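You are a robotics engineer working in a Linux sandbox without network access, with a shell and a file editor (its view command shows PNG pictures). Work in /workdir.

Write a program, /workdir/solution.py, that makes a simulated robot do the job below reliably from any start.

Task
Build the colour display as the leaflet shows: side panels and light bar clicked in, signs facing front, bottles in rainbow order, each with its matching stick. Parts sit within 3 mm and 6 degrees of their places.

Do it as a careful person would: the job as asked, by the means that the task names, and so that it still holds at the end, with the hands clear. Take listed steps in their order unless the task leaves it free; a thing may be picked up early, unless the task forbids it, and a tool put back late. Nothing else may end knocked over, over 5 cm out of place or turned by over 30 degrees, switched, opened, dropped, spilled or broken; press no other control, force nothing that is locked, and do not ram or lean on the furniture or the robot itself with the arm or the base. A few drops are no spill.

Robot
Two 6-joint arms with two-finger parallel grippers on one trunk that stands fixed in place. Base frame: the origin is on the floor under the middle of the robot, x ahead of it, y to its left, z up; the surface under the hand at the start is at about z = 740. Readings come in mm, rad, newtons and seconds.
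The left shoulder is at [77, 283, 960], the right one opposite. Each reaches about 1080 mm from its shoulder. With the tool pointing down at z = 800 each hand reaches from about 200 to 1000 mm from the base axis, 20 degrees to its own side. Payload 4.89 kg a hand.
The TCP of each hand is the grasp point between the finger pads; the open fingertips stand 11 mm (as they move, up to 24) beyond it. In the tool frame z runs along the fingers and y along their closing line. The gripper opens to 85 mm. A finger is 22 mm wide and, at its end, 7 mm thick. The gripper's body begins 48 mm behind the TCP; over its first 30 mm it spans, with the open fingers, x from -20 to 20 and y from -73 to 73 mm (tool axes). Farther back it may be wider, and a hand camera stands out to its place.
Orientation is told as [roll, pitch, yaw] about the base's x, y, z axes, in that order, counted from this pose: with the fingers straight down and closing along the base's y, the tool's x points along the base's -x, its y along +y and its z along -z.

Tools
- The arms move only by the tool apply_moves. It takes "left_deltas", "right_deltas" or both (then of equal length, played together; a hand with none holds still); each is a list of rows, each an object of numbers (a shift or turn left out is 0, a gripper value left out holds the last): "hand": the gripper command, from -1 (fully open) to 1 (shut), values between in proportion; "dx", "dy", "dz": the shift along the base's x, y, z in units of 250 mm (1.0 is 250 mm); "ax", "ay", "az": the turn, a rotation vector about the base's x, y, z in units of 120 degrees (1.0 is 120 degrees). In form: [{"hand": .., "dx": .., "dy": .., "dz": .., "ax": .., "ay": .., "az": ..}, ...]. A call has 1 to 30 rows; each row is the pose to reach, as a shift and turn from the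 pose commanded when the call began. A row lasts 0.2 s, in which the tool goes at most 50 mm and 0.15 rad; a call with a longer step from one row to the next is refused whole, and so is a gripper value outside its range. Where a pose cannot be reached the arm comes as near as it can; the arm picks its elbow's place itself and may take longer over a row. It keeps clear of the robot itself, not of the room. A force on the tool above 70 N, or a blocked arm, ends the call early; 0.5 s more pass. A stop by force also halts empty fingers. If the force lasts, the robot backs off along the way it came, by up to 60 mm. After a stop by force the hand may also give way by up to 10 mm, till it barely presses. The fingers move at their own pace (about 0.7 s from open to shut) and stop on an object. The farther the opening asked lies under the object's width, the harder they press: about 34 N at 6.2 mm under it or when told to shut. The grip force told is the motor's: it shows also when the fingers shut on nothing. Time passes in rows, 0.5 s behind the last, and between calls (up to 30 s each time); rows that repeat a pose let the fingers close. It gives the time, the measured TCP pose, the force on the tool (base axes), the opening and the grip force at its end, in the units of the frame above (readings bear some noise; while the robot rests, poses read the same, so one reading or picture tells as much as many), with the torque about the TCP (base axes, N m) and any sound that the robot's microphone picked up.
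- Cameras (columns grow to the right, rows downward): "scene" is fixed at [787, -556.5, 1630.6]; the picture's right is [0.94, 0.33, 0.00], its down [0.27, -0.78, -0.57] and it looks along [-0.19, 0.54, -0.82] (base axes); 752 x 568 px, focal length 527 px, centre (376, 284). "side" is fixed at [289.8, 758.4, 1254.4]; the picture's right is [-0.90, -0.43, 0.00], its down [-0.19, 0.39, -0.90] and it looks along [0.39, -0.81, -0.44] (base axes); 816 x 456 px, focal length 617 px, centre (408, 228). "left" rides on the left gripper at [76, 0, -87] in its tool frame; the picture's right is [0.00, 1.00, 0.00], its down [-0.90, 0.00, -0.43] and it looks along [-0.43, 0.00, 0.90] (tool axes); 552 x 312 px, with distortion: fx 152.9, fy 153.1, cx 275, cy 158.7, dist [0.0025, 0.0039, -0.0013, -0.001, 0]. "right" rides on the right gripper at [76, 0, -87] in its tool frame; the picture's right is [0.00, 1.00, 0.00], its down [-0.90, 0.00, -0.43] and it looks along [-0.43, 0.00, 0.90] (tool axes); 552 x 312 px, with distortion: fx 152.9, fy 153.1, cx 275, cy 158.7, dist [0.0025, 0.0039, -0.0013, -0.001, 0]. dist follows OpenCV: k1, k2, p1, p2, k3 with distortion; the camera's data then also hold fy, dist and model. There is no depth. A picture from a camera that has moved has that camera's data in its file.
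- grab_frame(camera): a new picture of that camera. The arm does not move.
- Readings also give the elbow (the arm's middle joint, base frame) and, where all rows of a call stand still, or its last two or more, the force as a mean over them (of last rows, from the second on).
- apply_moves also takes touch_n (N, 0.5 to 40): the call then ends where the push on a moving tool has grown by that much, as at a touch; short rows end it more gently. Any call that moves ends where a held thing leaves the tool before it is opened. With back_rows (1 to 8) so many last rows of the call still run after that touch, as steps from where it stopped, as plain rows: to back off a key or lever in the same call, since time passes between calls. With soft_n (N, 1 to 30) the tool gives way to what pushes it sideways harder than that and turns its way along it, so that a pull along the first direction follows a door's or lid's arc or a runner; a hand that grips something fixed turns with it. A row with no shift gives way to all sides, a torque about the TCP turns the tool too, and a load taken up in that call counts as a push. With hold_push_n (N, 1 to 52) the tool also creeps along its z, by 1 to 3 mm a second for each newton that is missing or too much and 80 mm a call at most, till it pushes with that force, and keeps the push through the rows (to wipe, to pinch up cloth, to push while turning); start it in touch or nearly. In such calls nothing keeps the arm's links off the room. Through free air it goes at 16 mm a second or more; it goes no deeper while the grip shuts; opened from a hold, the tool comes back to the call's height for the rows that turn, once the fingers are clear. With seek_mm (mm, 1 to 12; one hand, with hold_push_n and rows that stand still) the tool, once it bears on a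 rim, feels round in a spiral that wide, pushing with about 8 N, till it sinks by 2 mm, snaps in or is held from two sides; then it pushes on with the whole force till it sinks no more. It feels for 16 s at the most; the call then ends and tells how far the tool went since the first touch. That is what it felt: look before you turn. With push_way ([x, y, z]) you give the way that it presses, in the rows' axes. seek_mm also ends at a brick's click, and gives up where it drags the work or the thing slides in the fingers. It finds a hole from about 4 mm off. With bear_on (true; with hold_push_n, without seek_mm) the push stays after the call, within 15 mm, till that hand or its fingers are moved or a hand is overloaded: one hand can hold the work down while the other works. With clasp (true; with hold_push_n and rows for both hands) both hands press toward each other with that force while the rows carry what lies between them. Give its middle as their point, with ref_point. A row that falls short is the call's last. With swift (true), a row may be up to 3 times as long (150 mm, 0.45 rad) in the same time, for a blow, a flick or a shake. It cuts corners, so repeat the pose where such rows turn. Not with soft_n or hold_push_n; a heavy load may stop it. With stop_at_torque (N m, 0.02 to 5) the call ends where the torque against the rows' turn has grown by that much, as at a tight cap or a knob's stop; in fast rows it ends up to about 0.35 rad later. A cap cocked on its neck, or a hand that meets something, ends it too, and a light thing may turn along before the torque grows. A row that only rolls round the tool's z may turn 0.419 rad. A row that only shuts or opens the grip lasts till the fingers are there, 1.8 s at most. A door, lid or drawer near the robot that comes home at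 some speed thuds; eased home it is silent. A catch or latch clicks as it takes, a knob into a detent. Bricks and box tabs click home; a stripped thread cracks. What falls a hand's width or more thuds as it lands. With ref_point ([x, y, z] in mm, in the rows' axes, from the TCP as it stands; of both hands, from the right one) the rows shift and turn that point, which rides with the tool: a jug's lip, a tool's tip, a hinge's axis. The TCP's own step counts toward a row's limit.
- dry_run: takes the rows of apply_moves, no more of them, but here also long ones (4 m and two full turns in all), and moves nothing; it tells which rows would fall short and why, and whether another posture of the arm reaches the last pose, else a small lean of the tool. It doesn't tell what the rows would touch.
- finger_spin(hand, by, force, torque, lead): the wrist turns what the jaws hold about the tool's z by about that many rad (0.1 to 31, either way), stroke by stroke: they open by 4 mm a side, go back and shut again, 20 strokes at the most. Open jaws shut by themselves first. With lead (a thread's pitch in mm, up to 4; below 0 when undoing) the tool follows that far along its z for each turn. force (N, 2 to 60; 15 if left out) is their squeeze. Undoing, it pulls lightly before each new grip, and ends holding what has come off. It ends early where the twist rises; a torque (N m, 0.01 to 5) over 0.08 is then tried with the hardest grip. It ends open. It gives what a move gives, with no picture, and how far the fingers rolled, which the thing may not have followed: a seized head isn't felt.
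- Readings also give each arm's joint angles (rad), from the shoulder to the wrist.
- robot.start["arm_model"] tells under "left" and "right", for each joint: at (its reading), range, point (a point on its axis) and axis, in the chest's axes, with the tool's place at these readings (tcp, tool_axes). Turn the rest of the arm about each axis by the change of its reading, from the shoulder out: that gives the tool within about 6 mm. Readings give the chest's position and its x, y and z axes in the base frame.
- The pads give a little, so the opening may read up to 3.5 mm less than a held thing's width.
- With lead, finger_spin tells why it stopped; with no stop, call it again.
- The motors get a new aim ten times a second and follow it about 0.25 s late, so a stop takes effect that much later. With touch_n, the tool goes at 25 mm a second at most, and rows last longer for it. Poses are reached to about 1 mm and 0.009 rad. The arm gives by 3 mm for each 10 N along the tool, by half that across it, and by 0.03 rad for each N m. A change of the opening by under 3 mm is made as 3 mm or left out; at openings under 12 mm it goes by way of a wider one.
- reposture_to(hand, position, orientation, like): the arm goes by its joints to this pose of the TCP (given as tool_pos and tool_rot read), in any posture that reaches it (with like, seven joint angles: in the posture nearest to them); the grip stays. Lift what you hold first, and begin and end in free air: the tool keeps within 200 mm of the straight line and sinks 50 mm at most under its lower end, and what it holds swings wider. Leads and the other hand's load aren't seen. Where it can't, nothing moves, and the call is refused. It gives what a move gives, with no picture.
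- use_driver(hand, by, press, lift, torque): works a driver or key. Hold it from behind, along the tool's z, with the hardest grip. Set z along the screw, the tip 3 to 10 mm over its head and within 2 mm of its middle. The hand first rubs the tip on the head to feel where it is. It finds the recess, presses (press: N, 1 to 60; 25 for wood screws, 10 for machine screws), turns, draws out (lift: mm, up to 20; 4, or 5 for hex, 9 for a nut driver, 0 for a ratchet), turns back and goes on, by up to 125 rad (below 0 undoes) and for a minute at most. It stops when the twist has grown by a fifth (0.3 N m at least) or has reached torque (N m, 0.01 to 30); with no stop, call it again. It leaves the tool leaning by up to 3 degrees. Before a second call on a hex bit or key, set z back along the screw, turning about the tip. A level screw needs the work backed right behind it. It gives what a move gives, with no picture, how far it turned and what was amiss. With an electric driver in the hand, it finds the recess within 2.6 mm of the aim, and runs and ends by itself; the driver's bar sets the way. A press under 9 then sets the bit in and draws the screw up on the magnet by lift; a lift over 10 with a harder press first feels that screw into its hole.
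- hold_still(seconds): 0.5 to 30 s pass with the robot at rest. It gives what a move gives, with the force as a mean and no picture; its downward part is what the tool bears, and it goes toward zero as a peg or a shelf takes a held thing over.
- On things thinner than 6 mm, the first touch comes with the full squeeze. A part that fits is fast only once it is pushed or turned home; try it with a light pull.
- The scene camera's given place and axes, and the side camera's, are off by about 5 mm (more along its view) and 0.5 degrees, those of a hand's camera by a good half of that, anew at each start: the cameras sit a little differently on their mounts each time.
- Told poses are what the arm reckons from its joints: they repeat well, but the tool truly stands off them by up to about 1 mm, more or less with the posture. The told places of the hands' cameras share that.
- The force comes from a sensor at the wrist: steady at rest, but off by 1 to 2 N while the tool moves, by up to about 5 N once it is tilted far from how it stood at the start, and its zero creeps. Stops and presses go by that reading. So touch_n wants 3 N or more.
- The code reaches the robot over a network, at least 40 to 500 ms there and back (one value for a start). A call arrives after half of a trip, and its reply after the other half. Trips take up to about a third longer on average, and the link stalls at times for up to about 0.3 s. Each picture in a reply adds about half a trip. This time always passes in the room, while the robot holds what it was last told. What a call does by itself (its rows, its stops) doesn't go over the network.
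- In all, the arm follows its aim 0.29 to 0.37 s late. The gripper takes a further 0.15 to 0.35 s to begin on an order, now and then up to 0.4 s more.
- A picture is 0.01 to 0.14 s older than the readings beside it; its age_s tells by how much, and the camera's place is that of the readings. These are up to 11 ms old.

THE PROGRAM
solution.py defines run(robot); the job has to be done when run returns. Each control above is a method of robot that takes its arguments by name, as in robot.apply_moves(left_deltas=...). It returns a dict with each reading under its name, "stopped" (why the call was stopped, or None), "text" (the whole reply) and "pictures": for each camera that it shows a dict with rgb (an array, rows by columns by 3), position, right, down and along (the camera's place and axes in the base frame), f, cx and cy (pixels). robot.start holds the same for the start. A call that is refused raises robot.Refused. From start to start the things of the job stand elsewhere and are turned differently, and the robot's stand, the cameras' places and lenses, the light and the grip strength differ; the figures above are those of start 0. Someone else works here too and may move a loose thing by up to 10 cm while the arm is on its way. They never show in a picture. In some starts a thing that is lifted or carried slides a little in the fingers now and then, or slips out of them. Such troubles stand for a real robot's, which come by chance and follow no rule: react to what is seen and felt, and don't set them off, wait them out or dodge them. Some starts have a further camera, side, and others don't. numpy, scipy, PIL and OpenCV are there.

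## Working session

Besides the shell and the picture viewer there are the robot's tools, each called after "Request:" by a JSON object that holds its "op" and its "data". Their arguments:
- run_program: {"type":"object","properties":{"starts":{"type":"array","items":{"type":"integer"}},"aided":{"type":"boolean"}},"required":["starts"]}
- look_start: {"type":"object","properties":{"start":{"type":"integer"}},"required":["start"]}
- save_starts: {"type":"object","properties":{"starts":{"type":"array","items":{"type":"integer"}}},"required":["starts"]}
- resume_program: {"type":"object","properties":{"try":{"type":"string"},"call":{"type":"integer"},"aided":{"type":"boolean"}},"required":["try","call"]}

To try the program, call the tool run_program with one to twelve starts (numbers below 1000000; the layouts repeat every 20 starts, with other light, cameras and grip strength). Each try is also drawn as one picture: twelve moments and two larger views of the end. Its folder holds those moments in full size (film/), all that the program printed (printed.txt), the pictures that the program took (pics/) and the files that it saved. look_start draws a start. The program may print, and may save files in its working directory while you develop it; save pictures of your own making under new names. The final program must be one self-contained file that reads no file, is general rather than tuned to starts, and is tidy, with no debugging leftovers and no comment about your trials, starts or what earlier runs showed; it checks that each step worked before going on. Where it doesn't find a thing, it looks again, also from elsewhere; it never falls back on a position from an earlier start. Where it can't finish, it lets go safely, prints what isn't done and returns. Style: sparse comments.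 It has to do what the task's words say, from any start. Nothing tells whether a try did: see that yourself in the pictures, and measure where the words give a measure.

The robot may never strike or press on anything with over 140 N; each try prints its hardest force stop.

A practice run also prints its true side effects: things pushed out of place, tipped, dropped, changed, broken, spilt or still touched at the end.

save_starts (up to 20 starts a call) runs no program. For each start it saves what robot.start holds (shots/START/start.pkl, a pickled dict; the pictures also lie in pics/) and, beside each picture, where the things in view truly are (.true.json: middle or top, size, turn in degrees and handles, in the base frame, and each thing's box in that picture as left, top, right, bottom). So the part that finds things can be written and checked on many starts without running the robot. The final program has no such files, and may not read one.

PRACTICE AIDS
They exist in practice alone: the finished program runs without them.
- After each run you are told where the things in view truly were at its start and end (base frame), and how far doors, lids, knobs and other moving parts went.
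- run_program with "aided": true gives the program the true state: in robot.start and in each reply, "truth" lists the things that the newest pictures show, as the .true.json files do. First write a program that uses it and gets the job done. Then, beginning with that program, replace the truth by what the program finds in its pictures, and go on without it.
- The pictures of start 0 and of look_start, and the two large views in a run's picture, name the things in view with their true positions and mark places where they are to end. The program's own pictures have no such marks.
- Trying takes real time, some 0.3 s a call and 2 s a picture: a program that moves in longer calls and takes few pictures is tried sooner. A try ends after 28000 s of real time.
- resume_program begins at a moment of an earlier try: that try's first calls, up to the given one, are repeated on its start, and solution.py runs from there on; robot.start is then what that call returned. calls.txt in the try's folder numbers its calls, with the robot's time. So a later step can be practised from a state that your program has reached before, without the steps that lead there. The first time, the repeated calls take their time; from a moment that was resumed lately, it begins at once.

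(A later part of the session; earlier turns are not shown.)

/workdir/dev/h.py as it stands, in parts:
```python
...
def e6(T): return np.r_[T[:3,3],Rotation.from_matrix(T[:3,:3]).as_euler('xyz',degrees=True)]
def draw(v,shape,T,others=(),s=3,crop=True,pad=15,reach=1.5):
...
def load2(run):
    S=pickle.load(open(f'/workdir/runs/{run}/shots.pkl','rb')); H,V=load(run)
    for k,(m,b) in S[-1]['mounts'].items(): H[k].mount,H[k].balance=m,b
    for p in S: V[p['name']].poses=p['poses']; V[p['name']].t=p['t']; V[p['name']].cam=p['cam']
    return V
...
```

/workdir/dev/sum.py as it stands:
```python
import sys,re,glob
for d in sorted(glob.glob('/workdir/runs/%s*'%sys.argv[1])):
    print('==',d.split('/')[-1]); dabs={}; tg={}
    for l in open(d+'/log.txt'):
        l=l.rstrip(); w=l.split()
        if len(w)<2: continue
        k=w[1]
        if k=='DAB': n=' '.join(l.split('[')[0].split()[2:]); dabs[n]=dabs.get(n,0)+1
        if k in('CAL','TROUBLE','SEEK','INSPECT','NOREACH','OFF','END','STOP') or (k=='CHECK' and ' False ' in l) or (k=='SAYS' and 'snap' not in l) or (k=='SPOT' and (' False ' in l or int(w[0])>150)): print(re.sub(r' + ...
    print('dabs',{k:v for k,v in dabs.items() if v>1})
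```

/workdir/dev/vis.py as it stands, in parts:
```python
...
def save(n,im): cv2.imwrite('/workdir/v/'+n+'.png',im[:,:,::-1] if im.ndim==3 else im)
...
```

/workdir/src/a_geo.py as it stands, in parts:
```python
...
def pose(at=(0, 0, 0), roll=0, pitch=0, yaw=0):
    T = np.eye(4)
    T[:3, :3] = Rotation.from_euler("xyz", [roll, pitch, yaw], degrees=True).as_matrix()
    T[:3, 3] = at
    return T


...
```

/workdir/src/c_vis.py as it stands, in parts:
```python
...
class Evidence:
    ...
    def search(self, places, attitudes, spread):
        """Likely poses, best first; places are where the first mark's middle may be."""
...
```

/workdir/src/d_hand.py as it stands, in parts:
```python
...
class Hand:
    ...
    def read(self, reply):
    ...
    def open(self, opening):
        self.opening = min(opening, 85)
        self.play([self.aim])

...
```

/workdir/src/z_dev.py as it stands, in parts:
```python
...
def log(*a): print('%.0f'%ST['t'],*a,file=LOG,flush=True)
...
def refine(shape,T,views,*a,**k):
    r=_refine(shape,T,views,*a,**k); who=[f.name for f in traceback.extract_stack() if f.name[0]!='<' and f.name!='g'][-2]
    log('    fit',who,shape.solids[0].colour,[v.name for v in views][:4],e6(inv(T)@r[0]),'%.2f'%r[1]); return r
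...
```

Request:
{"op": "run_program", "data": {"starts": [0,2,9,13], "aided": true}}

```text
start 0: the program ran to its end; ended at 1269 s after 572 calls; force stops 0; side effects: none; picture: runs/015_start0/film.png
truly, at the start (base frame, mm): upper display shelf middle [829.0, 0.0, 756.0], turned -90.0 degrees; header sign middle [845.0, -278.0, 809.0], turned -90.0 degrees; red tester bottle middle [707.0, 210.0, 784.0], turned -115.0 degrees; orange tester bottle middle [642.0, 290.0, 784.0], turned -78.0 degrees; yellow tester bottle middle [707.0, 265.0, 784.0], turned -91.0 degrees; red tester stick middle [630.0, -333.0, 788.0], turned -90.0 degrees; orange tester stick middle [680.0, -264.0, 788.0], turned -90.0 degrees; yellow tester stick middle [630.0, -195.0, 788.0], turned -90.0 degrees; green tester bottle middle [642.0, 345.0, 784.0], turned -104.0 degrees; blue tester bottle middle [707.0, 320.0, 784.0], turned -67.0 degrees; purple tester bottle middle [642.0, 185.0, 784.0], turned -80.0 degrees; pink tester bottle middle [642.0, 235.0, 784.0], turned -93.0 degrees; green tester stick middle [630.0, -287.0, 788.0], turned -90.0 degrees; blue tester stick middle [680.0, -218.0, 788.0], turned -90.0 degrees; purple tester stick middle [680.0, -310.0, 788.0], turned -90.0 degrees; pink tester stick middle [630.0, -241.0, 788.0], turned -90.0 degrees
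truly, at the end (base frame, mm): upper display shelf middle [737.0, 0.0, 830.0], turned -90.0 degrees; header sign middle [756.0, -1.0, 885.0], turned -90.0 degrees; red tester bottle middle [727.0, 81.0, 863.0], turned -115.0 degrees; orange tester bottle middle [728.0, 12.0, 863.0], turned -77.0 degrees; yellow tester bottle middle [728.0, -59.0, 863.0], turned -92.0 degrees; red tester stick middle [729.0, 49.0, 868.0], turned -90.0 degrees; orange tester stick middle [729.0, -21.0, 868.0], turned -90.0 degrees; yellow tester stick middle [729.0, -91.0, 868.0], turned -90.0 degrees; green tester bottle middle [671.0, 117.0, 791.0], turned -104.0 degrees; blue tester bottle middle [672.0, 47.0, 791.0], turned -67.0 degrees; purple tester bottle middle [672.0, -23.0, 791.0], turned -80.0 degrees; pink tester bottle middle [671.0, -94.0, 791.0], turned -94.0 degrees; green tester stick middle [673.0, 84.0, 795.0], turned -90.0 degrees; blue tester stick middle [673.0, 14.0, 795.0], turned -90.0 degrees; purple tester stick middle [672.0, -56.0, 795.0], turned -90.0 degrees; pink tester stick middle [672.0, -126.0, 795.0], turned -90.0 degrees
The display is built.

start 2: the program ran to its end; ended at 1280 s after 653 calls; force stops 0; side effects: none; picture: runs/015_start2/film.png
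truly, at the start (base frame, mm): upper display shelf middle [836.0, 83.0, 756.0], turned 78.0 degrees; header sign middle [845.0, -228.0, 809.0], turned -90.0 degrees; red tester bottle middle [707.0, 260.0, 784.0], turned -115.0 degrees; orange tester bottle middle [642.0, 340.0, 784.0], turned -78.0 degrees; yellow tester bottle middle [707.0, 315.0, 784.0], turned -91.0 degrees; red tester stick middle [630.0, -283.0, 788.0], turned -90.0 degrees; orange tester stick middle [680.0, -214.0, 788.0], turned -90.0 degrees; yellow tester stick middle [630.0, -145.0, 788.0], turned -90.0 degrees; green tester bottle middle [642.0, 395.0, 784.0], turned -104.0 degrees; blue tester bottle middle [707.0, 370.0, 784.0], turned -67.0 degrees; purple tester bottle middle [642.0, 235.0, 784.0], turned -80.0 degrees; pink tester bottle middle [642.0, 285.0, 784.0], turned -93.0 degrees; green tester stick middle [630.0, -237.0, 788.0], turned -90.0 degrees; blue tester stick middle [680.0, -168.0, 788.0], turned -90.0 degrees; purple tester stick middle [680.0, -260.0, 788.0], turned -90.0 degrees; pink tester stick middle [630.0, -191.0, 788.0], turned -90.0 degrees
truly, at the end (base frame, mm): upper display shelf middle [737.0, 50.0, 830.0], turned -90.0 degrees; header sign middle [756.0, 50.0, 885.0], turned -90.0 degrees; red tester bottle middle [728.0, 131.0, 863.0], turned -115.0 degrees; orange tester bottle middle [728.0, 61.0, 863.0], turned -78.0 degrees; yellow tester bottle middle [729.0, -9.0, 863.0], turned -91.0 degrees; red tester stick middle [729.0, 99.0, 868.0], turned -90.0 degrees; orange tester stick middle [730.0, 29.0, 868.0], turned -90.0 degrees; yellow tester stick middle [730.0, -42.0, 868.0], turned -90.0 degrees; green tester bottle middle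 [671.0, 167.0, 791.0], turned -104.0 degrees; blue tester bottle middle [672.0, 97.0, 791.0], turned -68.0 degrees; purple tester bottle middle [672.0, 27.0, 791.0], turned -80.0 degrees; pink tester bottle middle [672.0, -43.0, 791.0], turned -95.0 degrees; green tester stick middle [673.0, 134.0, 795.0], turned -90.0 degrees; blue tester stick middle [673.0, 68.0, 796.0], turned -90.0 degrees; purple tester stick middle [673.0, -6.0, 795.0], turned -90.0 degrees; pink tester stick middle [673.0, -76.0, 795.0], turned -90.0 degrees
The display is built.

start 9: the program ran to its end; ended at 973 s after 576 calls; force stops 0; side effects: none; picture: runs/015_start9/film.png
truly, at the start (base frame, mm): upper display shelf middle [829.0, -150.0, 756.0], turned -90.0 degrees; header sign middle [845.0, -428.0, 809.0], turned -90.0 degrees; red tester bottle middle [707.0, 60.0, 784.0], turned -115.0 degrees; orange tester bottle middle [642.0, 140.0, 784.0], turned -78.0 degrees; yellow tester bottle middle [707.0, 115.0, 784.0], turned -91.0 degrees; red tester stick middle [630.0, -483.0, 788.0], turned -90.0 degrees; orange tester stick middle [680.0, -414.0, 788.0], turned -90.0 degrees; yellow tester stick middle [630.0, -345.0, 788.0], turned -90.0 degrees; green tester bottle middle [642.0, 195.0, 784.0], turned -104.0 degrees; blue tester bottle middle [707.0, 170.0, 784.0], turned -67.0 degrees; purple tester bottle middle [642.0, 35.0, 784.0], turned -80.0 degrees; pink tester bottle middle [642.0, 85.0, 784.0], turned -93.0 degrees; green tester stick middle [630.0, -437.0, 788.0], turned -90.0 degrees; blue tester stick middle [680.0, -368.0, 788.0], turned -90.0 degrees; purple tester stick middle [680.0, -460.0, 788.0], turned -90.0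 degrees; pink tester stick middle [630.0, -391.0, 788.0], turned -90.0 degrees
truly, at the end (base frame, mm): upper display shelf middle [737.0, -151.0, 830.0], turned -90.0 degrees; header sign middle [756.0, -150.0, 885.0], turned -90.0 degrees; red tester bottle middle [728.0, -69.0, 863.0], turned -115.0 degrees; orange tester bottle middle [728.0, -138.0, 863.0], turned -78.0 degrees; yellow tester bottle middle [728.0, -210.0, 863.0], turned -92.0 degrees; red tester stick middle [729.0, -102.0, 868.0], turned -90.0 degrees; orange tester stick middle [729.0, -172.0, 868.0], turned -90.0 degrees; yellow tester stick middle [729.0, -242.0, 868.0], turned -90.0 degrees; green tester bottle middle [672.0, -34.0, 791.0], turned -104.0 degrees; blue tester bottle middle [671.0, -104.0, 791.0], turned -69.0 degrees; purple tester bottle middle [671.0, -173.0, 791.0], turned -80.0 degrees; pink tester bottle middle [671.0, -244.0, 791.0], turned -95.0 degrees; green tester stick middle [672.0, -66.0, 795.0], turned -90.0 degrees; blue tester stick middle [672.0, -136.0, 795.0], turned -90.0 degrees; purple tester stick middle [672.0, -206.0, 795.0], turned -90.0 degrees; pink tester stick middle [672.0, -277.0, 795.0], turned -90.0 degrees
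The display is built.

start 13: the program ran to its end; ended at 999 s after 575 calls; force stops 0; side effects: none; picture: runs/015_start13/film.png
truly, at the start (base frame, mm): upper display shelf middle [773.0, 60.0, 756.0], turned 91.0 degrees; header sign middle [795.0, -278.0, 809.0], turned -90.0 degrees; red tester bottle middle [657.0, 210.0, 784.0], turned -115.0 degrees; orange tester bottle middle [592.0, 290.0, 784.0], turned -78.0 degrees; yellow tester bottle middle [657.0, 265.0, 784.0], turned -91.0 degrees; red tester stick middle [580.0, -333.0, 788.0], turned -90.0 degrees; orange tester stick middle [630.0, -264.0, 788.0], turned -90.0 degrees; yellow tester stick middle [580.0, -195.0, 788.0], turned -90.0 degrees; green tester bottle middle [592.0, 345.0, 784.0], turned -104.0 degrees; blue tester bottle middle [657.0, 320.0, 784.0], turned -67.0 degrees; purple tester bottle middle [592.0, 185.0, 784.0], turned -80.0 degrees; pink tester bottle middle [592.0, 235.0, 784.0], turned -93.0 degrees; green tester stick middle [580.0, -287.0, 788.0], turned -90.0 degrees; blue tester stick middle [630.0, -218.0, 788.0], turned -90.0 degrees; purple tester stick middle [630.0, -310.0, 788.0], turned -90.0 degrees; pink tester stick middle [580.0, -241.0, 788.0], turned -90.0 degrees
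truly, at the end (base frame, mm): upper display shelf middle [687.0, -1.0, 830.0], turned -90.0 degrees; header sign middle [706.0, -1.0, 885.0], turned -90.0 degrees; red tester bottle middle [679.0, 81.0, 863.0], turned -115.0 degrees; orange tester bottle middle [678.0, 11.0, 863.0], turned -78.0 degrees; yellow tester bottle middle [678.0, -59.0, 863.0], turned -91.0 degrees; red tester stick middle [679.0, 48.0, 868.0], turned -90.0 degrees; orange tester stick middle [679.0, -21.0, 868.0], turned -90.0 degrees; yellow tester stick middle [679.0, -91.0, 868.0], turned -90.0 degrees; green tester bottle middle [621.0, 117.0, 791.0], turned -104.0 degrees; blue tester bottle middle [621.0, 47.0, 791.0], turned -66.0 degrees; purple tester bottle middle [621.0, -23.0, 791.0], turned -80.0 degrees; pink tester bottle middle [622.0, -94.0, 791.0], turned -93.0 degrees; green tester stick middle [623.0, 84.0, 795.0], turned -90.0 degrees; blue tester stick middle [623.0, 14.0, 795.0], turned -90.0 degrees; purple tester stick middle [623.0, -56.0, 795.0], turned -90.0 degrees; pink tester stick middle [623.0, -126.0, 795.0], turned -90.0 degrees
The display is built.
```

```bash
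cd /workdir; python3 dev/sum.py 015; for r in runs/015*; do echo $r; grep -e SWEEP -e MOVED -e 'MOUNT front' -e CPU -e 'MOUNT green b' $r/log.txt | sed -e 's/ERR \[.*\]//' -e 's/tester //' -e 's/ stick//' -e 's/\[.*\]//' | tr '\n' ';' | tr -s ' '; echo; done
```

```text
== 015_start0
36 CAL left [697.6 0.1 749.1 0. -0. 0. ] [-1.1 -2.3 -2.3 0.1 -0.2 -0.4] [0.96 1.01 1.04] False
92 CAL right [697.8 -1.1 748.8 -0. -0. -0.1] [ 0.6 -1. 3.8 0.4 0.1 0.1] [1.01 1.01 0.98] False
494 INSPECT orange bottle [-2. -0. 79.2 0.5 -9.5 -0. ] ERR [0.9 0.3 0.1] tilt 1/0.6
1269 END {'blue stick': 2}
dabs {'light bar': 7, 'orange bottle': 10, 'yellow stick': 3}
== 015_start13
29 CAL left [647. -0.3 748.7 -0. 0. 0.1] [ 1.4 -0.9 -2.9 -0.1 -0.1 -0.2] [1.01 1. 1. ] False
72 CAL right [647.2 -0.1 749.3 0. -0. -0. ] [ 0.2 0.4 1.2 -0.1 -0.2 -0. ] [0.99 1.01 1. ] False
228 STOP right [-0.4 0.8 0.9] [ 0.09 0.19 12.39]
999 END {}
dabs {'left side panel': 2, 'yellow bottle': 2, 'green stick': 3}
== 015_start2
32 CAL left [697.1 49.9 748.8 0. -0. 0. ] [ 0.8 -1. 0.8 -0.1 -0.1 -0.1] [1.02 1. 0.98] False
82 CAL right [697.1 50.1 749.3 0. -0. 0. ] [ 1.8 -0.1 3.7 -0.2 -0.2 0. ] [1. 1. 1.] True
207 NOREACH left [[740.0, -228.0, 832.0, 1.0, 0.0, -90.0], [737.0, 50.0, 792.0, 0.0, 0.0, -90.0]]
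207 NOREACH left [[740.0, -228.0, 832.0, 1.0, 0.0, -90.0], [737.0, 50.0, 792.0, -0.0, -0.0, 90.0]]
207 NOREACH left [[740.0, -228.0, 832.0, -1.0, -0.0, 90.0], [737.0, 50.0, 792.0, -0.0, -0.0, 90.0]]
257 STOP right [-0.3 0.1 1.2] [-0.31 0.15 12.69]
323 SEEK header sign
336 SPOT header sign True [ 147.2 -277.8 0.6 -0.1 0.4 -0.1] ERR [ 0.2 0.2 -2.1] tilt 0/0.4
480 OFF left [ 620.5 -372.6 886.9 0. -10. 0. ] [13.97 54.93 13.66] [-0. -0. 0.]
515 OFF left [ 670.3 -304.2 888. 0. -10. -0. ] [ 0.46 12.47 4.82] [-0. -0. -0.]
970 CHECK pink stick False [-0.4 0.1 0.1 -0.3 6.7 -0. ] ERR [ 0.3 -0. 1. ] tilt 6/6.7
1206 INSPECT front sign [ 0.6 -1.6 45.8 0. -0.8 90.1]
1216 CHECK front sign False [-0.1 0. -0. -0. -0.2 0. ]
1280 END {'blue stick': 6}
dabs {'pink stick': 2, 'front sign': 11}
== 015_start9
28 CAL left [ 697.3 -149.5 748.5 0. -0. 0. ] [-0.4 -3.4 4.5 0.2 -0.1 0. ] [1.01 1. 0.98] False
32 OFF left [ 667.3 -299.5 923.5 0. -10. 0. ] [ 6.75 24.54 -11.81] [ 0.06 0.04 -0.39]
36 OFF left [787.2 -69.5 923.5 0. 10. 0. ] [-29.65 -49.71 -2.51] [-0.02 -0.08 -0.09]
72 CAL right [ 697.1 -149.6 749.6 0. -0. -0. ] [ 1.8 -0.3 6.2 0.1 -0.1 0.2] [0.97 1.01 1.02] False
244 SEEK shelf
254 SPOT shelf True [140.6 29.8 0.2 0. -0.1 0.2] ERR [-0.4 0.7 0.6] tilt 0/0.1
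973 END {}
dabs {'light bar': 5, 'yellow stick': 2}
runs/015_start0
583 MOVED red -90.0 6;619 MOVED orange -90.0 6;661 MOVED yellow -90.0 6;664 SWEEP header sign tilt 0/0.3;696 SWEEP red tilt 6/5.8;718 MOVED red -90.0 6;721 MOVED red -90.0 0;728 SWEEP orange tilt 6/6.1;750 MOVED orange -90.0 6;754 MOVED orange -90.0 0;761 SWEEP yellow tilt 6/6.1;774 MOVED yellow -90.0 6;777 MOVED yellow -90.0 0;785 MOUNT green bottle ;974 MOVED green -90.0 6;1010 MOVED blue -90.0 6;1047 MOVED purple -90.0 6;1081 MOVED pink -90.0 6;1084 SWEEP green tilt 6/5.2;1104 MOVED green -90.0 6;1108 MOVED green -90.0 1;1116 SWEEP blue tilt 6/6.0;1128 MOVED blue -90.0 6;1132 MOVED blue -90.0 1;1139 SWEEP purple tilt 6/6.0;1160 MOVED purple -90.0 6;1164 MOVED purple -90.0 0;1172 SWEEP pink tilt 6/6.1;1181 MOVED pink -90.0 4;1187 MOVED pink -90.0 0;1195 MOUNT front sign ;1269 CPU 56.707671346;
runs/015_start13
306 MOVED header sign -90.0 3;307 MOVED header sign -90.0 0;428 MOVED red -90.0 6;456 MOVED orange -90.0 6;482 MOVED yellow -90.0 6;484 SWEEP header sign tilt 0/0.3;510 SWEEP red tilt 6/5.4;524 MOVED red -90.0 3;527 MOVED red -90.0 6;530 MOVED red -90.0 6;540 MOVED red -90.0 5;545 MOVED red -90.0 0;550 SWEEP orange tilt 6/6.0;566 MOVED orange -90.0 5;571 MOVED orange -90.0 6;581 MOVED orange -90.0 5;586 MOVED orange -90.0 0;592 SWEEP yellow tilt 6/5.6;598 MOVED yellow -90.0 5;604 MOVED yellow -90.0 0;609 MOUNT green bottle ;757 MOVED green -90.0 6;784 MOVED blue -90.0 6;810 MOVED purple -90.0 6;836 MOVED pink -90.0 6;838 SWEEP green tilt 6/5.6;854 MOVED green -90.0 6;857 MOVED green -90.0 0;863 SWEEP blue tilt 6/5.3;870 MOVED blue -90.0 5;875 MOVED blue -90.0 6;887 MOVED blue -90.0 6;890 MOVED blue -90.0 1;896 SWEEP purple tilt 6/5.7;911 MOVED purple -90.0 1;914 MOVED purple -90.0 6;917 MOVED purple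 -90.0 0;923 SWEEP pink tilt 6/5.7;931 MOVED pink -90.0 6;934 MOVED pink -90.0 1;940 MOUNT front sign ;999 CPU 55.88964428;
runs/015_start2
370 MOVED header sign -90.0 0;507 MOVED red -90.0 6;541 MOVED orange -90.0 6;575 SWEEP header sign tilt 0/0.3;599 MOVED header sign -90.0 6;613 MOVED header sign -90.0 0;627 SWEEP red tilt 6/5.8;636 MOVED red -90.0 5;642 MOVED red -90.0 0;648 SWEEP orange tilt 6/5.8;659 MOVED orange -90.0 6;663 MOVED orange -90.0 6;674 MOVED orange -90.0 5;680 MOVED orange -90.0 0;686 SWEEP yellow tilt 0/0.3;698 MOVED yellow -90.0 6;701 MOVED yellow -90.0 0;708 MOUNT green bottle ;866 MOVED green -90.0 6;900 MOVED blue -90.0 6;938 MOVED purple -90.0 6;967 MOVED pink -90.0 6;1005 MOVED pink -90.0 6;1008 SWEEP green tilt 6/5.8;1020 MOVED green -90.0 3;1022 MOVED green -90.0 6;1026 MOVED green -90.0 6;1038 MOVED green -90.0 1;1040 MOVED green -90.0 6;1044 MOVED green -90.0 1;1050 SWEEP blue tilt 6/5.8;1059 MOVED blue -90.0 3;1061 MOVED blue -90.0 6;1064 MOVED blue -90.0 0;1071 SWEEP purple tilt 6/6.8;1080 MOVED purple -90.0 3;1082 MOVED purple -90.0 6;1086 MOVED purple -90.0 1;1092 SWEEP pink tilt 6/6.1;1101 MOVED pink -90.0 3;1103 MOVED pink -90.0 6;1106 MOVED pink -90.0 6;1119 MOVED pink -90.0 1;1121 MOVED pink -90.0 6;1124 MOVED pink -90.0 1;1131 MOUNT front sign ;1216 MOUNT front sign ;1236 MOVED blue -90.0 6;1280 CPU 56.652037845;
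runs/015_start9
239 MOVED upper display shelf -90.0 0;427 MOVED red -90.0 6;454 MOVED orange -90.0 6;482 MOVED yellow -90.0 6;484 SWEEP header sign tilt 0/0.5;510 SWEEP red tilt 6/5.4;520 MOVED red -90.0 6;523 MOVED red -90.0 0;528 SWEEP orange tilt 6/5.7;535 MOVED orange -90.0 3;537 MOVED orange -90.0 6;540 MOVED orange -90.0 6;550 MOVED orange -90.0 3;553 MOVED orange -90.0 6;556 MOVED orange -90.0 6;568 MOVED orange -90.0 6;571 MOVED orange -90.0 6;575 SWEEP yellow tilt 6/6.2;581 MOVED yellow -90.0 1;584 MOVED yellow -90.0 6;586 MOVED yellow -90.0 0;592 MOUNT green bottle ;765 MOVED blue -90.0 6;793 MOVED purple -90.0 6;819 MOVED pink -90.0 6;821 SWEEP green tilt 0/0.4;834 MOVED green -90.0 6;836 MOVED green -90.0 0;842 SWEEP blue tilt 6/5.8;849 MOVED blue -90.0 1;851 MOVED blue -90.0 6;854 MOVED blue -90.0 0;860 SWEEP purple tilt 6/6.3;869 MOVED purple -90.0 6;872 MOVED purple -90.0 0;878 SWEEP pink tilt 6/5.8;884 MOVED pink -90.0 3;887 MOVED pink -90.0 6;890 MOVED pink -90.0 0;896 MOUNT front sign ;926 SWEEP orange tilt 6/6.4;933 MOVED orange -90.0 5;938 MOVED orange -90.0 1;973 CPU 59.204076622;
```

```bash
cd /workdir/dev; cat > inh.py <<'EOF'
from h import *
import re
ims=[]
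for d in sorted(glob.glob('../runs/01[45]*')):
    run=d.split('/')[-1]; V=load2(run); L=open(f'../runs/{run}/log.txt').read().split('\n')
    for k,l in enumerate(L):
        m=re.search(r'GRIP \w+ (\w+ side panel|light bar|header sign|front sign)',l)
        if not m: continue
        n=m[1]; i=[re.search(r'follow_board white \[(\d+)\]',x) for x in L[k:k+4]]; i=[x for x in i if x]
        if not i: continue
        v=V[int(i[0][1])]; T=v.poses[n]
        T2,s=refine(PARTS[n].shape,T,[v],[],(1,0.15,0.3,0.5,0.3,0.2),v.tool@pose((0,0,12)),(2.5,1.5,1.5))
        D=[]
        for x in L[k:]:
            if 'LETGO' in x or 'INSPECT' in x: break
            if 'DAB' in x: D.append(re.findall(r'\[(.*?)\]',x)[1].split())
        print(run[4:],n[:10],e6(inv(T)@T2).round(1),'%.2f'%s,'::',' | '.join(' '.join(d[:3]+d[5:]*('bar' in n)) for d in D))
        if run in('015_start0','014_start4','015_start2') and 'left' not in n: ims.append(draw(v,PARTS[n].shape,T,s=3,crop=False)[:,730:930])
save('a',np.vstack([np.hstack(ims[:7]),np.hstack((ims[7:]+ims)[:7])]))
EOF
python3 inh.py | sort -k2,2 -s; cd ..; for x in "13 510 592" "9 528 592" "2 575 627" "2 1008 1050"; do set -- $x; echo $1; awk -v a=$2 -v b=$3 '$1>a && $1<=b' runs/015_start$1/log.txt | grep -e MOVED -e CHECK -e 'follow_board' | tr -s ' '| cut -c1-110; done
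```

```text
start3 front sign [-0.2  0.   0.   0.   0.1 -0. ] 0.68 :: 0.3 0.4 2.6
start4 front sign [-0.1  0.  -0.   0.   0.1 -0.1] 0.46 :: -0. 0.1 7.8 | 0.2 0.3 8.2 | -0.4 -0. 8.5 | 0.2 -1.6 9.6 | 0.7 -0.2 8.2 | -0.1 -0.4 8.3 | -0.3 0.8 8.1 | -0.4 0.1 7.9 | -0.6 -0.4 8.3
start0 front sign [-0.1  0.  -0.   0.   0.1  0. ] 0.41 :: -0. -0.1 3.3
start13 front sign [ 0.   0.   0.   0.  -0.   0.1] 0.52 :: 0.4 0. 3.
start2 front sign [-0.3  0.  -0.  -0.   0.2 -0.2] 0.28 :: -0.2 -0.2 8.2 | 0.7 1. 8.7 | -0.5 0.3 7.5 | -0.6 -1. 7.5 | 0.2 -0.4 8.5 | -0. 1.5 8.7 | 0.4 0.3 8.5 | 0.2 -1.2 7.9 | -0.1 0.9 8.4
start2 front sign [-0.6  0.   0.   0.   0.6  0.3] 0.80 :: 0.3 0.1 3.
start9 front sign [-0.3  0.  -0.   0.   0.2 -0.2] 0.55 :: -0.2 -0.1 3.
start3 header sig [ 0.1  0.6 -0.   0.  -0.1  0.1] 0.83 :: -0.4 0.1 9.7 | 1.3 -0.1 0.5
start4 header sig [ 0.6  0.4 -0.   0.  -0.4 -0.1] 0.77 :: 0.6 -0.2 0.2
start0 header sig [-0.2 -0.2  0.  -0.   0.1  0.1] 0.84 :: 0.6 -0.2 -0.2
start13 header sig [-0. -0.  0. -0.  0.  0.] 0.78 :: -0. 0.7 -1.
start2 header sig [ 0.1  0.  -0.   0.  -0.1 -0.1] 0.56 :: 0.2 -0.2 6.7
start9 header sig [-0.2  0.3 -0.   0.   0.2  0.1] 0.82 :: 0.5 0. -0.6
start3 left side  [ 0.4 -0.4  0.1 -0.3 -0.   0. ] 0.69 :: 0.7 0. 0.1
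start4 left side  [-0.1  0.1 -0.  -0.   0.  -0.1] 0.76 :: 0.2 0.1 7.1 | -0.2 -0.8 8. | 0.2 -0.2 0.1
start0 left side  [ 0.6 -0.6  0.1 -0.4 -0.   0. ] 0.73 :: 0.3 0.4 0.1
start13 left side  [ 0.4 -0.6  0.1 -0.4 -0.   0.1] 0.71 :: 0.6 -0.1 7.1 | 0. 0.3 0.3
start2 left side  [ 0.3 -0.3  0.1 -0.3 -0.  -0.1] 0.77 :: 0.4 -0.3 0.1
start9 left side  [ 0.2  0.3  0.1  0.1  0.  -0.1] 0.64 :: 0.2 -0. 0.
start3 light bar [-0.   0.7  0.  -0.  -0.   0.1] 0.80 :: 0.4 0.2 1.6 0.
start4 light bar [-0.1 -0.4  0.  -0.1 -0.   0. ] 0.64 :: 0.2 0. 1.4 0.2
start0 light bar [ 0.2 -0.2  0.  -0.  -0.4  0.1] 0.62 :: -0.3 0.8 9.6 -0.2 | -0. -0.6 8.3 -0.2 | -0.2 0.6 9.5 -0.2 | -0.5 0.6 9.6 -0.2 | -0.4 0.5 9.5 -0.2 | 0.8 1. 9.3 -0.2 | 0.2 -1.3 1.9 -0.1
start13 light bar [ 0.1  0.8  0.  -0.1 -0.1 -0.1] 0.68 :: 0.5 -0.2 1.4 0.1
start2 light bar [ 0.  -0.1  0.  -0.  -0.  -0. ] 0.02 :: 0.3 -0.1 3. 0.3
start9 light bar [-0.2 -0.2  0.  -0.1  0.2 -0.2] 0.65 :: -0.2 0.5 7.3 -0. | -0.4 -0.7 9.1 -0. | -0.4 -0.7 8.9 -0. | -0.2 0.3 7.1 -0. | 0.7 0.3 1.7 -0.
start3 right side [ 0.5 -0.5  0.1 -0.4  0.   0.1] 0.64 :: 0.1 0.4 8.2 | -0.2 -0.8 9.1 | 0.7 0.5 0.2
start4 right side [0.1 0.2 0.  0.2 0.  0. ] 0.70 :: 0.2 0. 0.6
start0 right side [ 0.2 -0.3  0.1 -0.1  0.   0.1] 0.70 :: 0.3 0.3 -0.
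start13 right side [ 0.3 -0.3  0.1 -0.1 -0.   0.1] 0.75 :: 0. 0. 0.5
start2 right side [ 0.6 -0.1  0.1 -0.1 -0.  -0. ] 0.74 :: 0.3 0.1 0.1
start9 right side [ 0.2  0.7  0.   0.4  0.  -0.2] 0.71 :: 0.1 -0.4 0.9
13
520 fit follow_board white [68] [ 0.6 0.4 -0.2 0. 0. 0.1] 0.94
520 fit follow_board white [68] [-0.3 -0.1 -0.2 0. 0. 0. ] 0.91
524 MOVED red tester stick [-2. 0. 1.] -90.0 3
527 MOVED red tester stick [-5. 0. 0.] -90.0 6
530 MOVED red tester stick [ 7. 0. -1.] -90.0 6
535 fit follow_board white [69] [-0. -0.1 -0.1 0. 0. -0. ] 0.93
535 fit follow_board white [69] [-0.1 0. 0.1 0. -0. 0. ] 0.92
535 CHECK red stick True [-0.5 -0.1 0. 0.4 5.9 -0. ] ERR [ 0.9 0. -0.3] tilt 6/5.6
540 MOVED red tester stick [-6. 0. 1.] -90.0 5
545 MOVED red tester stick [4. 0. 0.] -90.0 0
550 fit follow_board white [70] [ 0. 0. -0.1 0. 0. 0. ] 0.93
550 fit follow_board white [70] [-0.1 0. 0.1 0. -0. -0. ] 0.92
550 CHECK red stick True [ 0. 0. 0. 0.1 -0.3 -0. ] ERR [ 0.1 0.3 -1. ] tilt 0/0.6
561 fit follow_board white [71] [-0.3 -0.2 0.3 -0. 0. -0.2] 0.98
561 fit follow_board white [71] [ 0.3 0.2 0.2 0. -0. 0.1] 0.91
566 MOVED orange tester stick [-6. 0. 1.] -90.0 5
571 MOVED orange tester stick [ 7. 0. -1.] -90.0 6
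576 fit follow_board white [72] [ 0. -0.2 0.1 -0. 0. -0. ] 0.98
576 fit follow_board white [72] [ 0.1 0. -0.1 -0. 0. -0. ] 0.94
576 CHECK orange stick True [-0.5 0.2 0.1 -0.4 6.2 0. ] ERR [ 1. -0.5 0.4] tilt 6/6.0
581 MOVED orange tester stick [-6. 0. 1.] -90.0 5
586 MOVED orange tester stick [4. 0. 0.] -90.0 0
592 fit follow_board white [73] [-0. 0.1 -0.1 -0. 0. 0. ] 0.98
592 fit follow_board white [73] [-0. -0.1 -0.1 -0. 0. 0. ] 0.94
592 CHECK orange stick True [ 0. 0.1 0. -0.2 0.5 0. ] ERR [ 0.6 -0.6 -0.4] tilt 0/0.4
9
531 fit follow_board white [75] [ 0.2 0. 0.2 -0. 0. -0. ] 0.98
531 fit follow_board white [75] [-0.1 0.3 -0. -0. -0. 0.2] 0.93
535 MOVED orange tester stick [-2. 0. 1.] -90.0 3
537 MOVED orange tester stick [-5. 0. 0.] -90.0 6
540 MOVED orange tester stick [ 7. 0. -1.] -90.0 6
546 fit follow_board white [76] [ 0.2 -0.3 -0.2 -0. -0. -0. ] 0.97
546 fit follow_board white [76] [-0. 0.1 0. -0. -0. 0. ] 0.95
546 CHECK orange stick True [-0.4 -0. 0. -0.1 5.9 0. ] ERR [0.5 0.2 1. ] tilt 6/6.0
550 MOVED orange tester stick [-1. 0. 1.] -90.0 3
553 MOVED orange tester stick [-6. 0. 0.] -90.0 6
556 MOVED orange tester stick [ 7. 0. -1.] -90.0 6
561 fit follow_board white [77] [-0. 0.5 0.1 -0. 0. 0. ] 0.98
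561 fit follow_board white [77] [-0.1 -0.1 -0. -0. -0. 0. ] 0.95
561 CHECK orange stick True [-0.7 0.1 0.1 0.2 6.3 -0. ] ERR [0.4 0.6 1.1] tilt 6/6.4
568 MOVED orange tester stick [-6. 0. 1.] -90.0 6
571 MOVED orange tester stick [ 7. 0. -1.] -90.0 6
577 fit follow_board white [78] [ 0.1 -0.3 -0. -0. 0. -0. ] 0.98
577 fit follow_board white [78] [-0. -0. 0. -0. -0. 0.] 0.91
581 MOVED yellow tester stick [-5. 0. 1.] -90.0 1
584 MOVED yellow tester stick [-2. 0. 0.] -90.0 6
586 MOVED yellow tester stick [4. 0. 0.] -90.0 0
592 fit follow_board white [79] [0.1 0. 0.1 0. 0. 0. ] 0.98
592 fit follow_board white [79] [-0.2 0.1 0. -0. -0. 0. ] 0.91
592 CHECK yellow stick True [ 0.2 -0.1 0. -0.1 0.1 0. ] ERR [0. 0.3 0.4] tilt 0/0.2
2
581 fit follow_board white [71] [-0.2 0.1 -0. 0. 0. 0. ] 0.99
581 fit follow_board white [71] [ 0.3 -0. -0.1 -0. -0. 0.1] 0.81
599 MOVED header sign [5. 0. 0.] -90.0 6
604 fit follow_board white [72] [-0.1 -0.1 0. 0. 0. -0. ] 0.99
604 fit follow_board white [72] [ 0.4 -0.1 -0. 0. 0. 0.2] 0.58
604 CHECK header sign True [-0.6 -0.7 0. 0.7 5.6 -0.2] ERR [-0.3 -1.6 -1. ] tilt 6/5.7
613 MOVED header sign [-6. 0. 0.] -90.0 0
627 fit follow_board white [73] [ 0.2 -0. 0.1 0. 0. 0. ] 0.99
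627 fit follow_board white [73] [-0.3 -0.1 0.1 -0. 0. -0.1] 0.77
627 CHECK header sign True [-0. 0. -0.1 0.3 -0. 0. ] ERR [ 0.6 -0.6 -0.7] tilt 0/0.2
2
1014 fit follow_board white [117] [ 0.1 0.1 0.1 0. -0. 0. ] 0.91
1020 MOVED green tester stick [-2. 0. 0.] -90.0 3
1022 MOVED green tester stick [-6. 0. 0.] -90.0 6
1026 MOVED green tester stick [8. 0. 0.] -90.0 6
1032 fit follow_board white [118] [-0.1 0.2 -0.1 -0. 0. -0. ] 0.92
1032 CHECK green stick True [-0.5 0.2 -0. -0.3 5.9 0. ] ERR [-0.1 0.7 0.1] tilt 6/5.9
1038 MOVED green tester stick [-5. 0. 1.] -90.0 1
1040 MOVED green tester stick [-3. 0. -1.] -90.0 6
1044 MOVED green tester stick [5. 0. 0.] -90.0 1
1050 fit follow_board white [119] [ 0.1 -0. 0. 0. 0. 0. ] 0.88
1050 CHECK green stick True [ 0.3 0.1 -0. -0. 0.2 -0. ] ERR [-0.1 0.4 0.4] tilt 1/0.2
```

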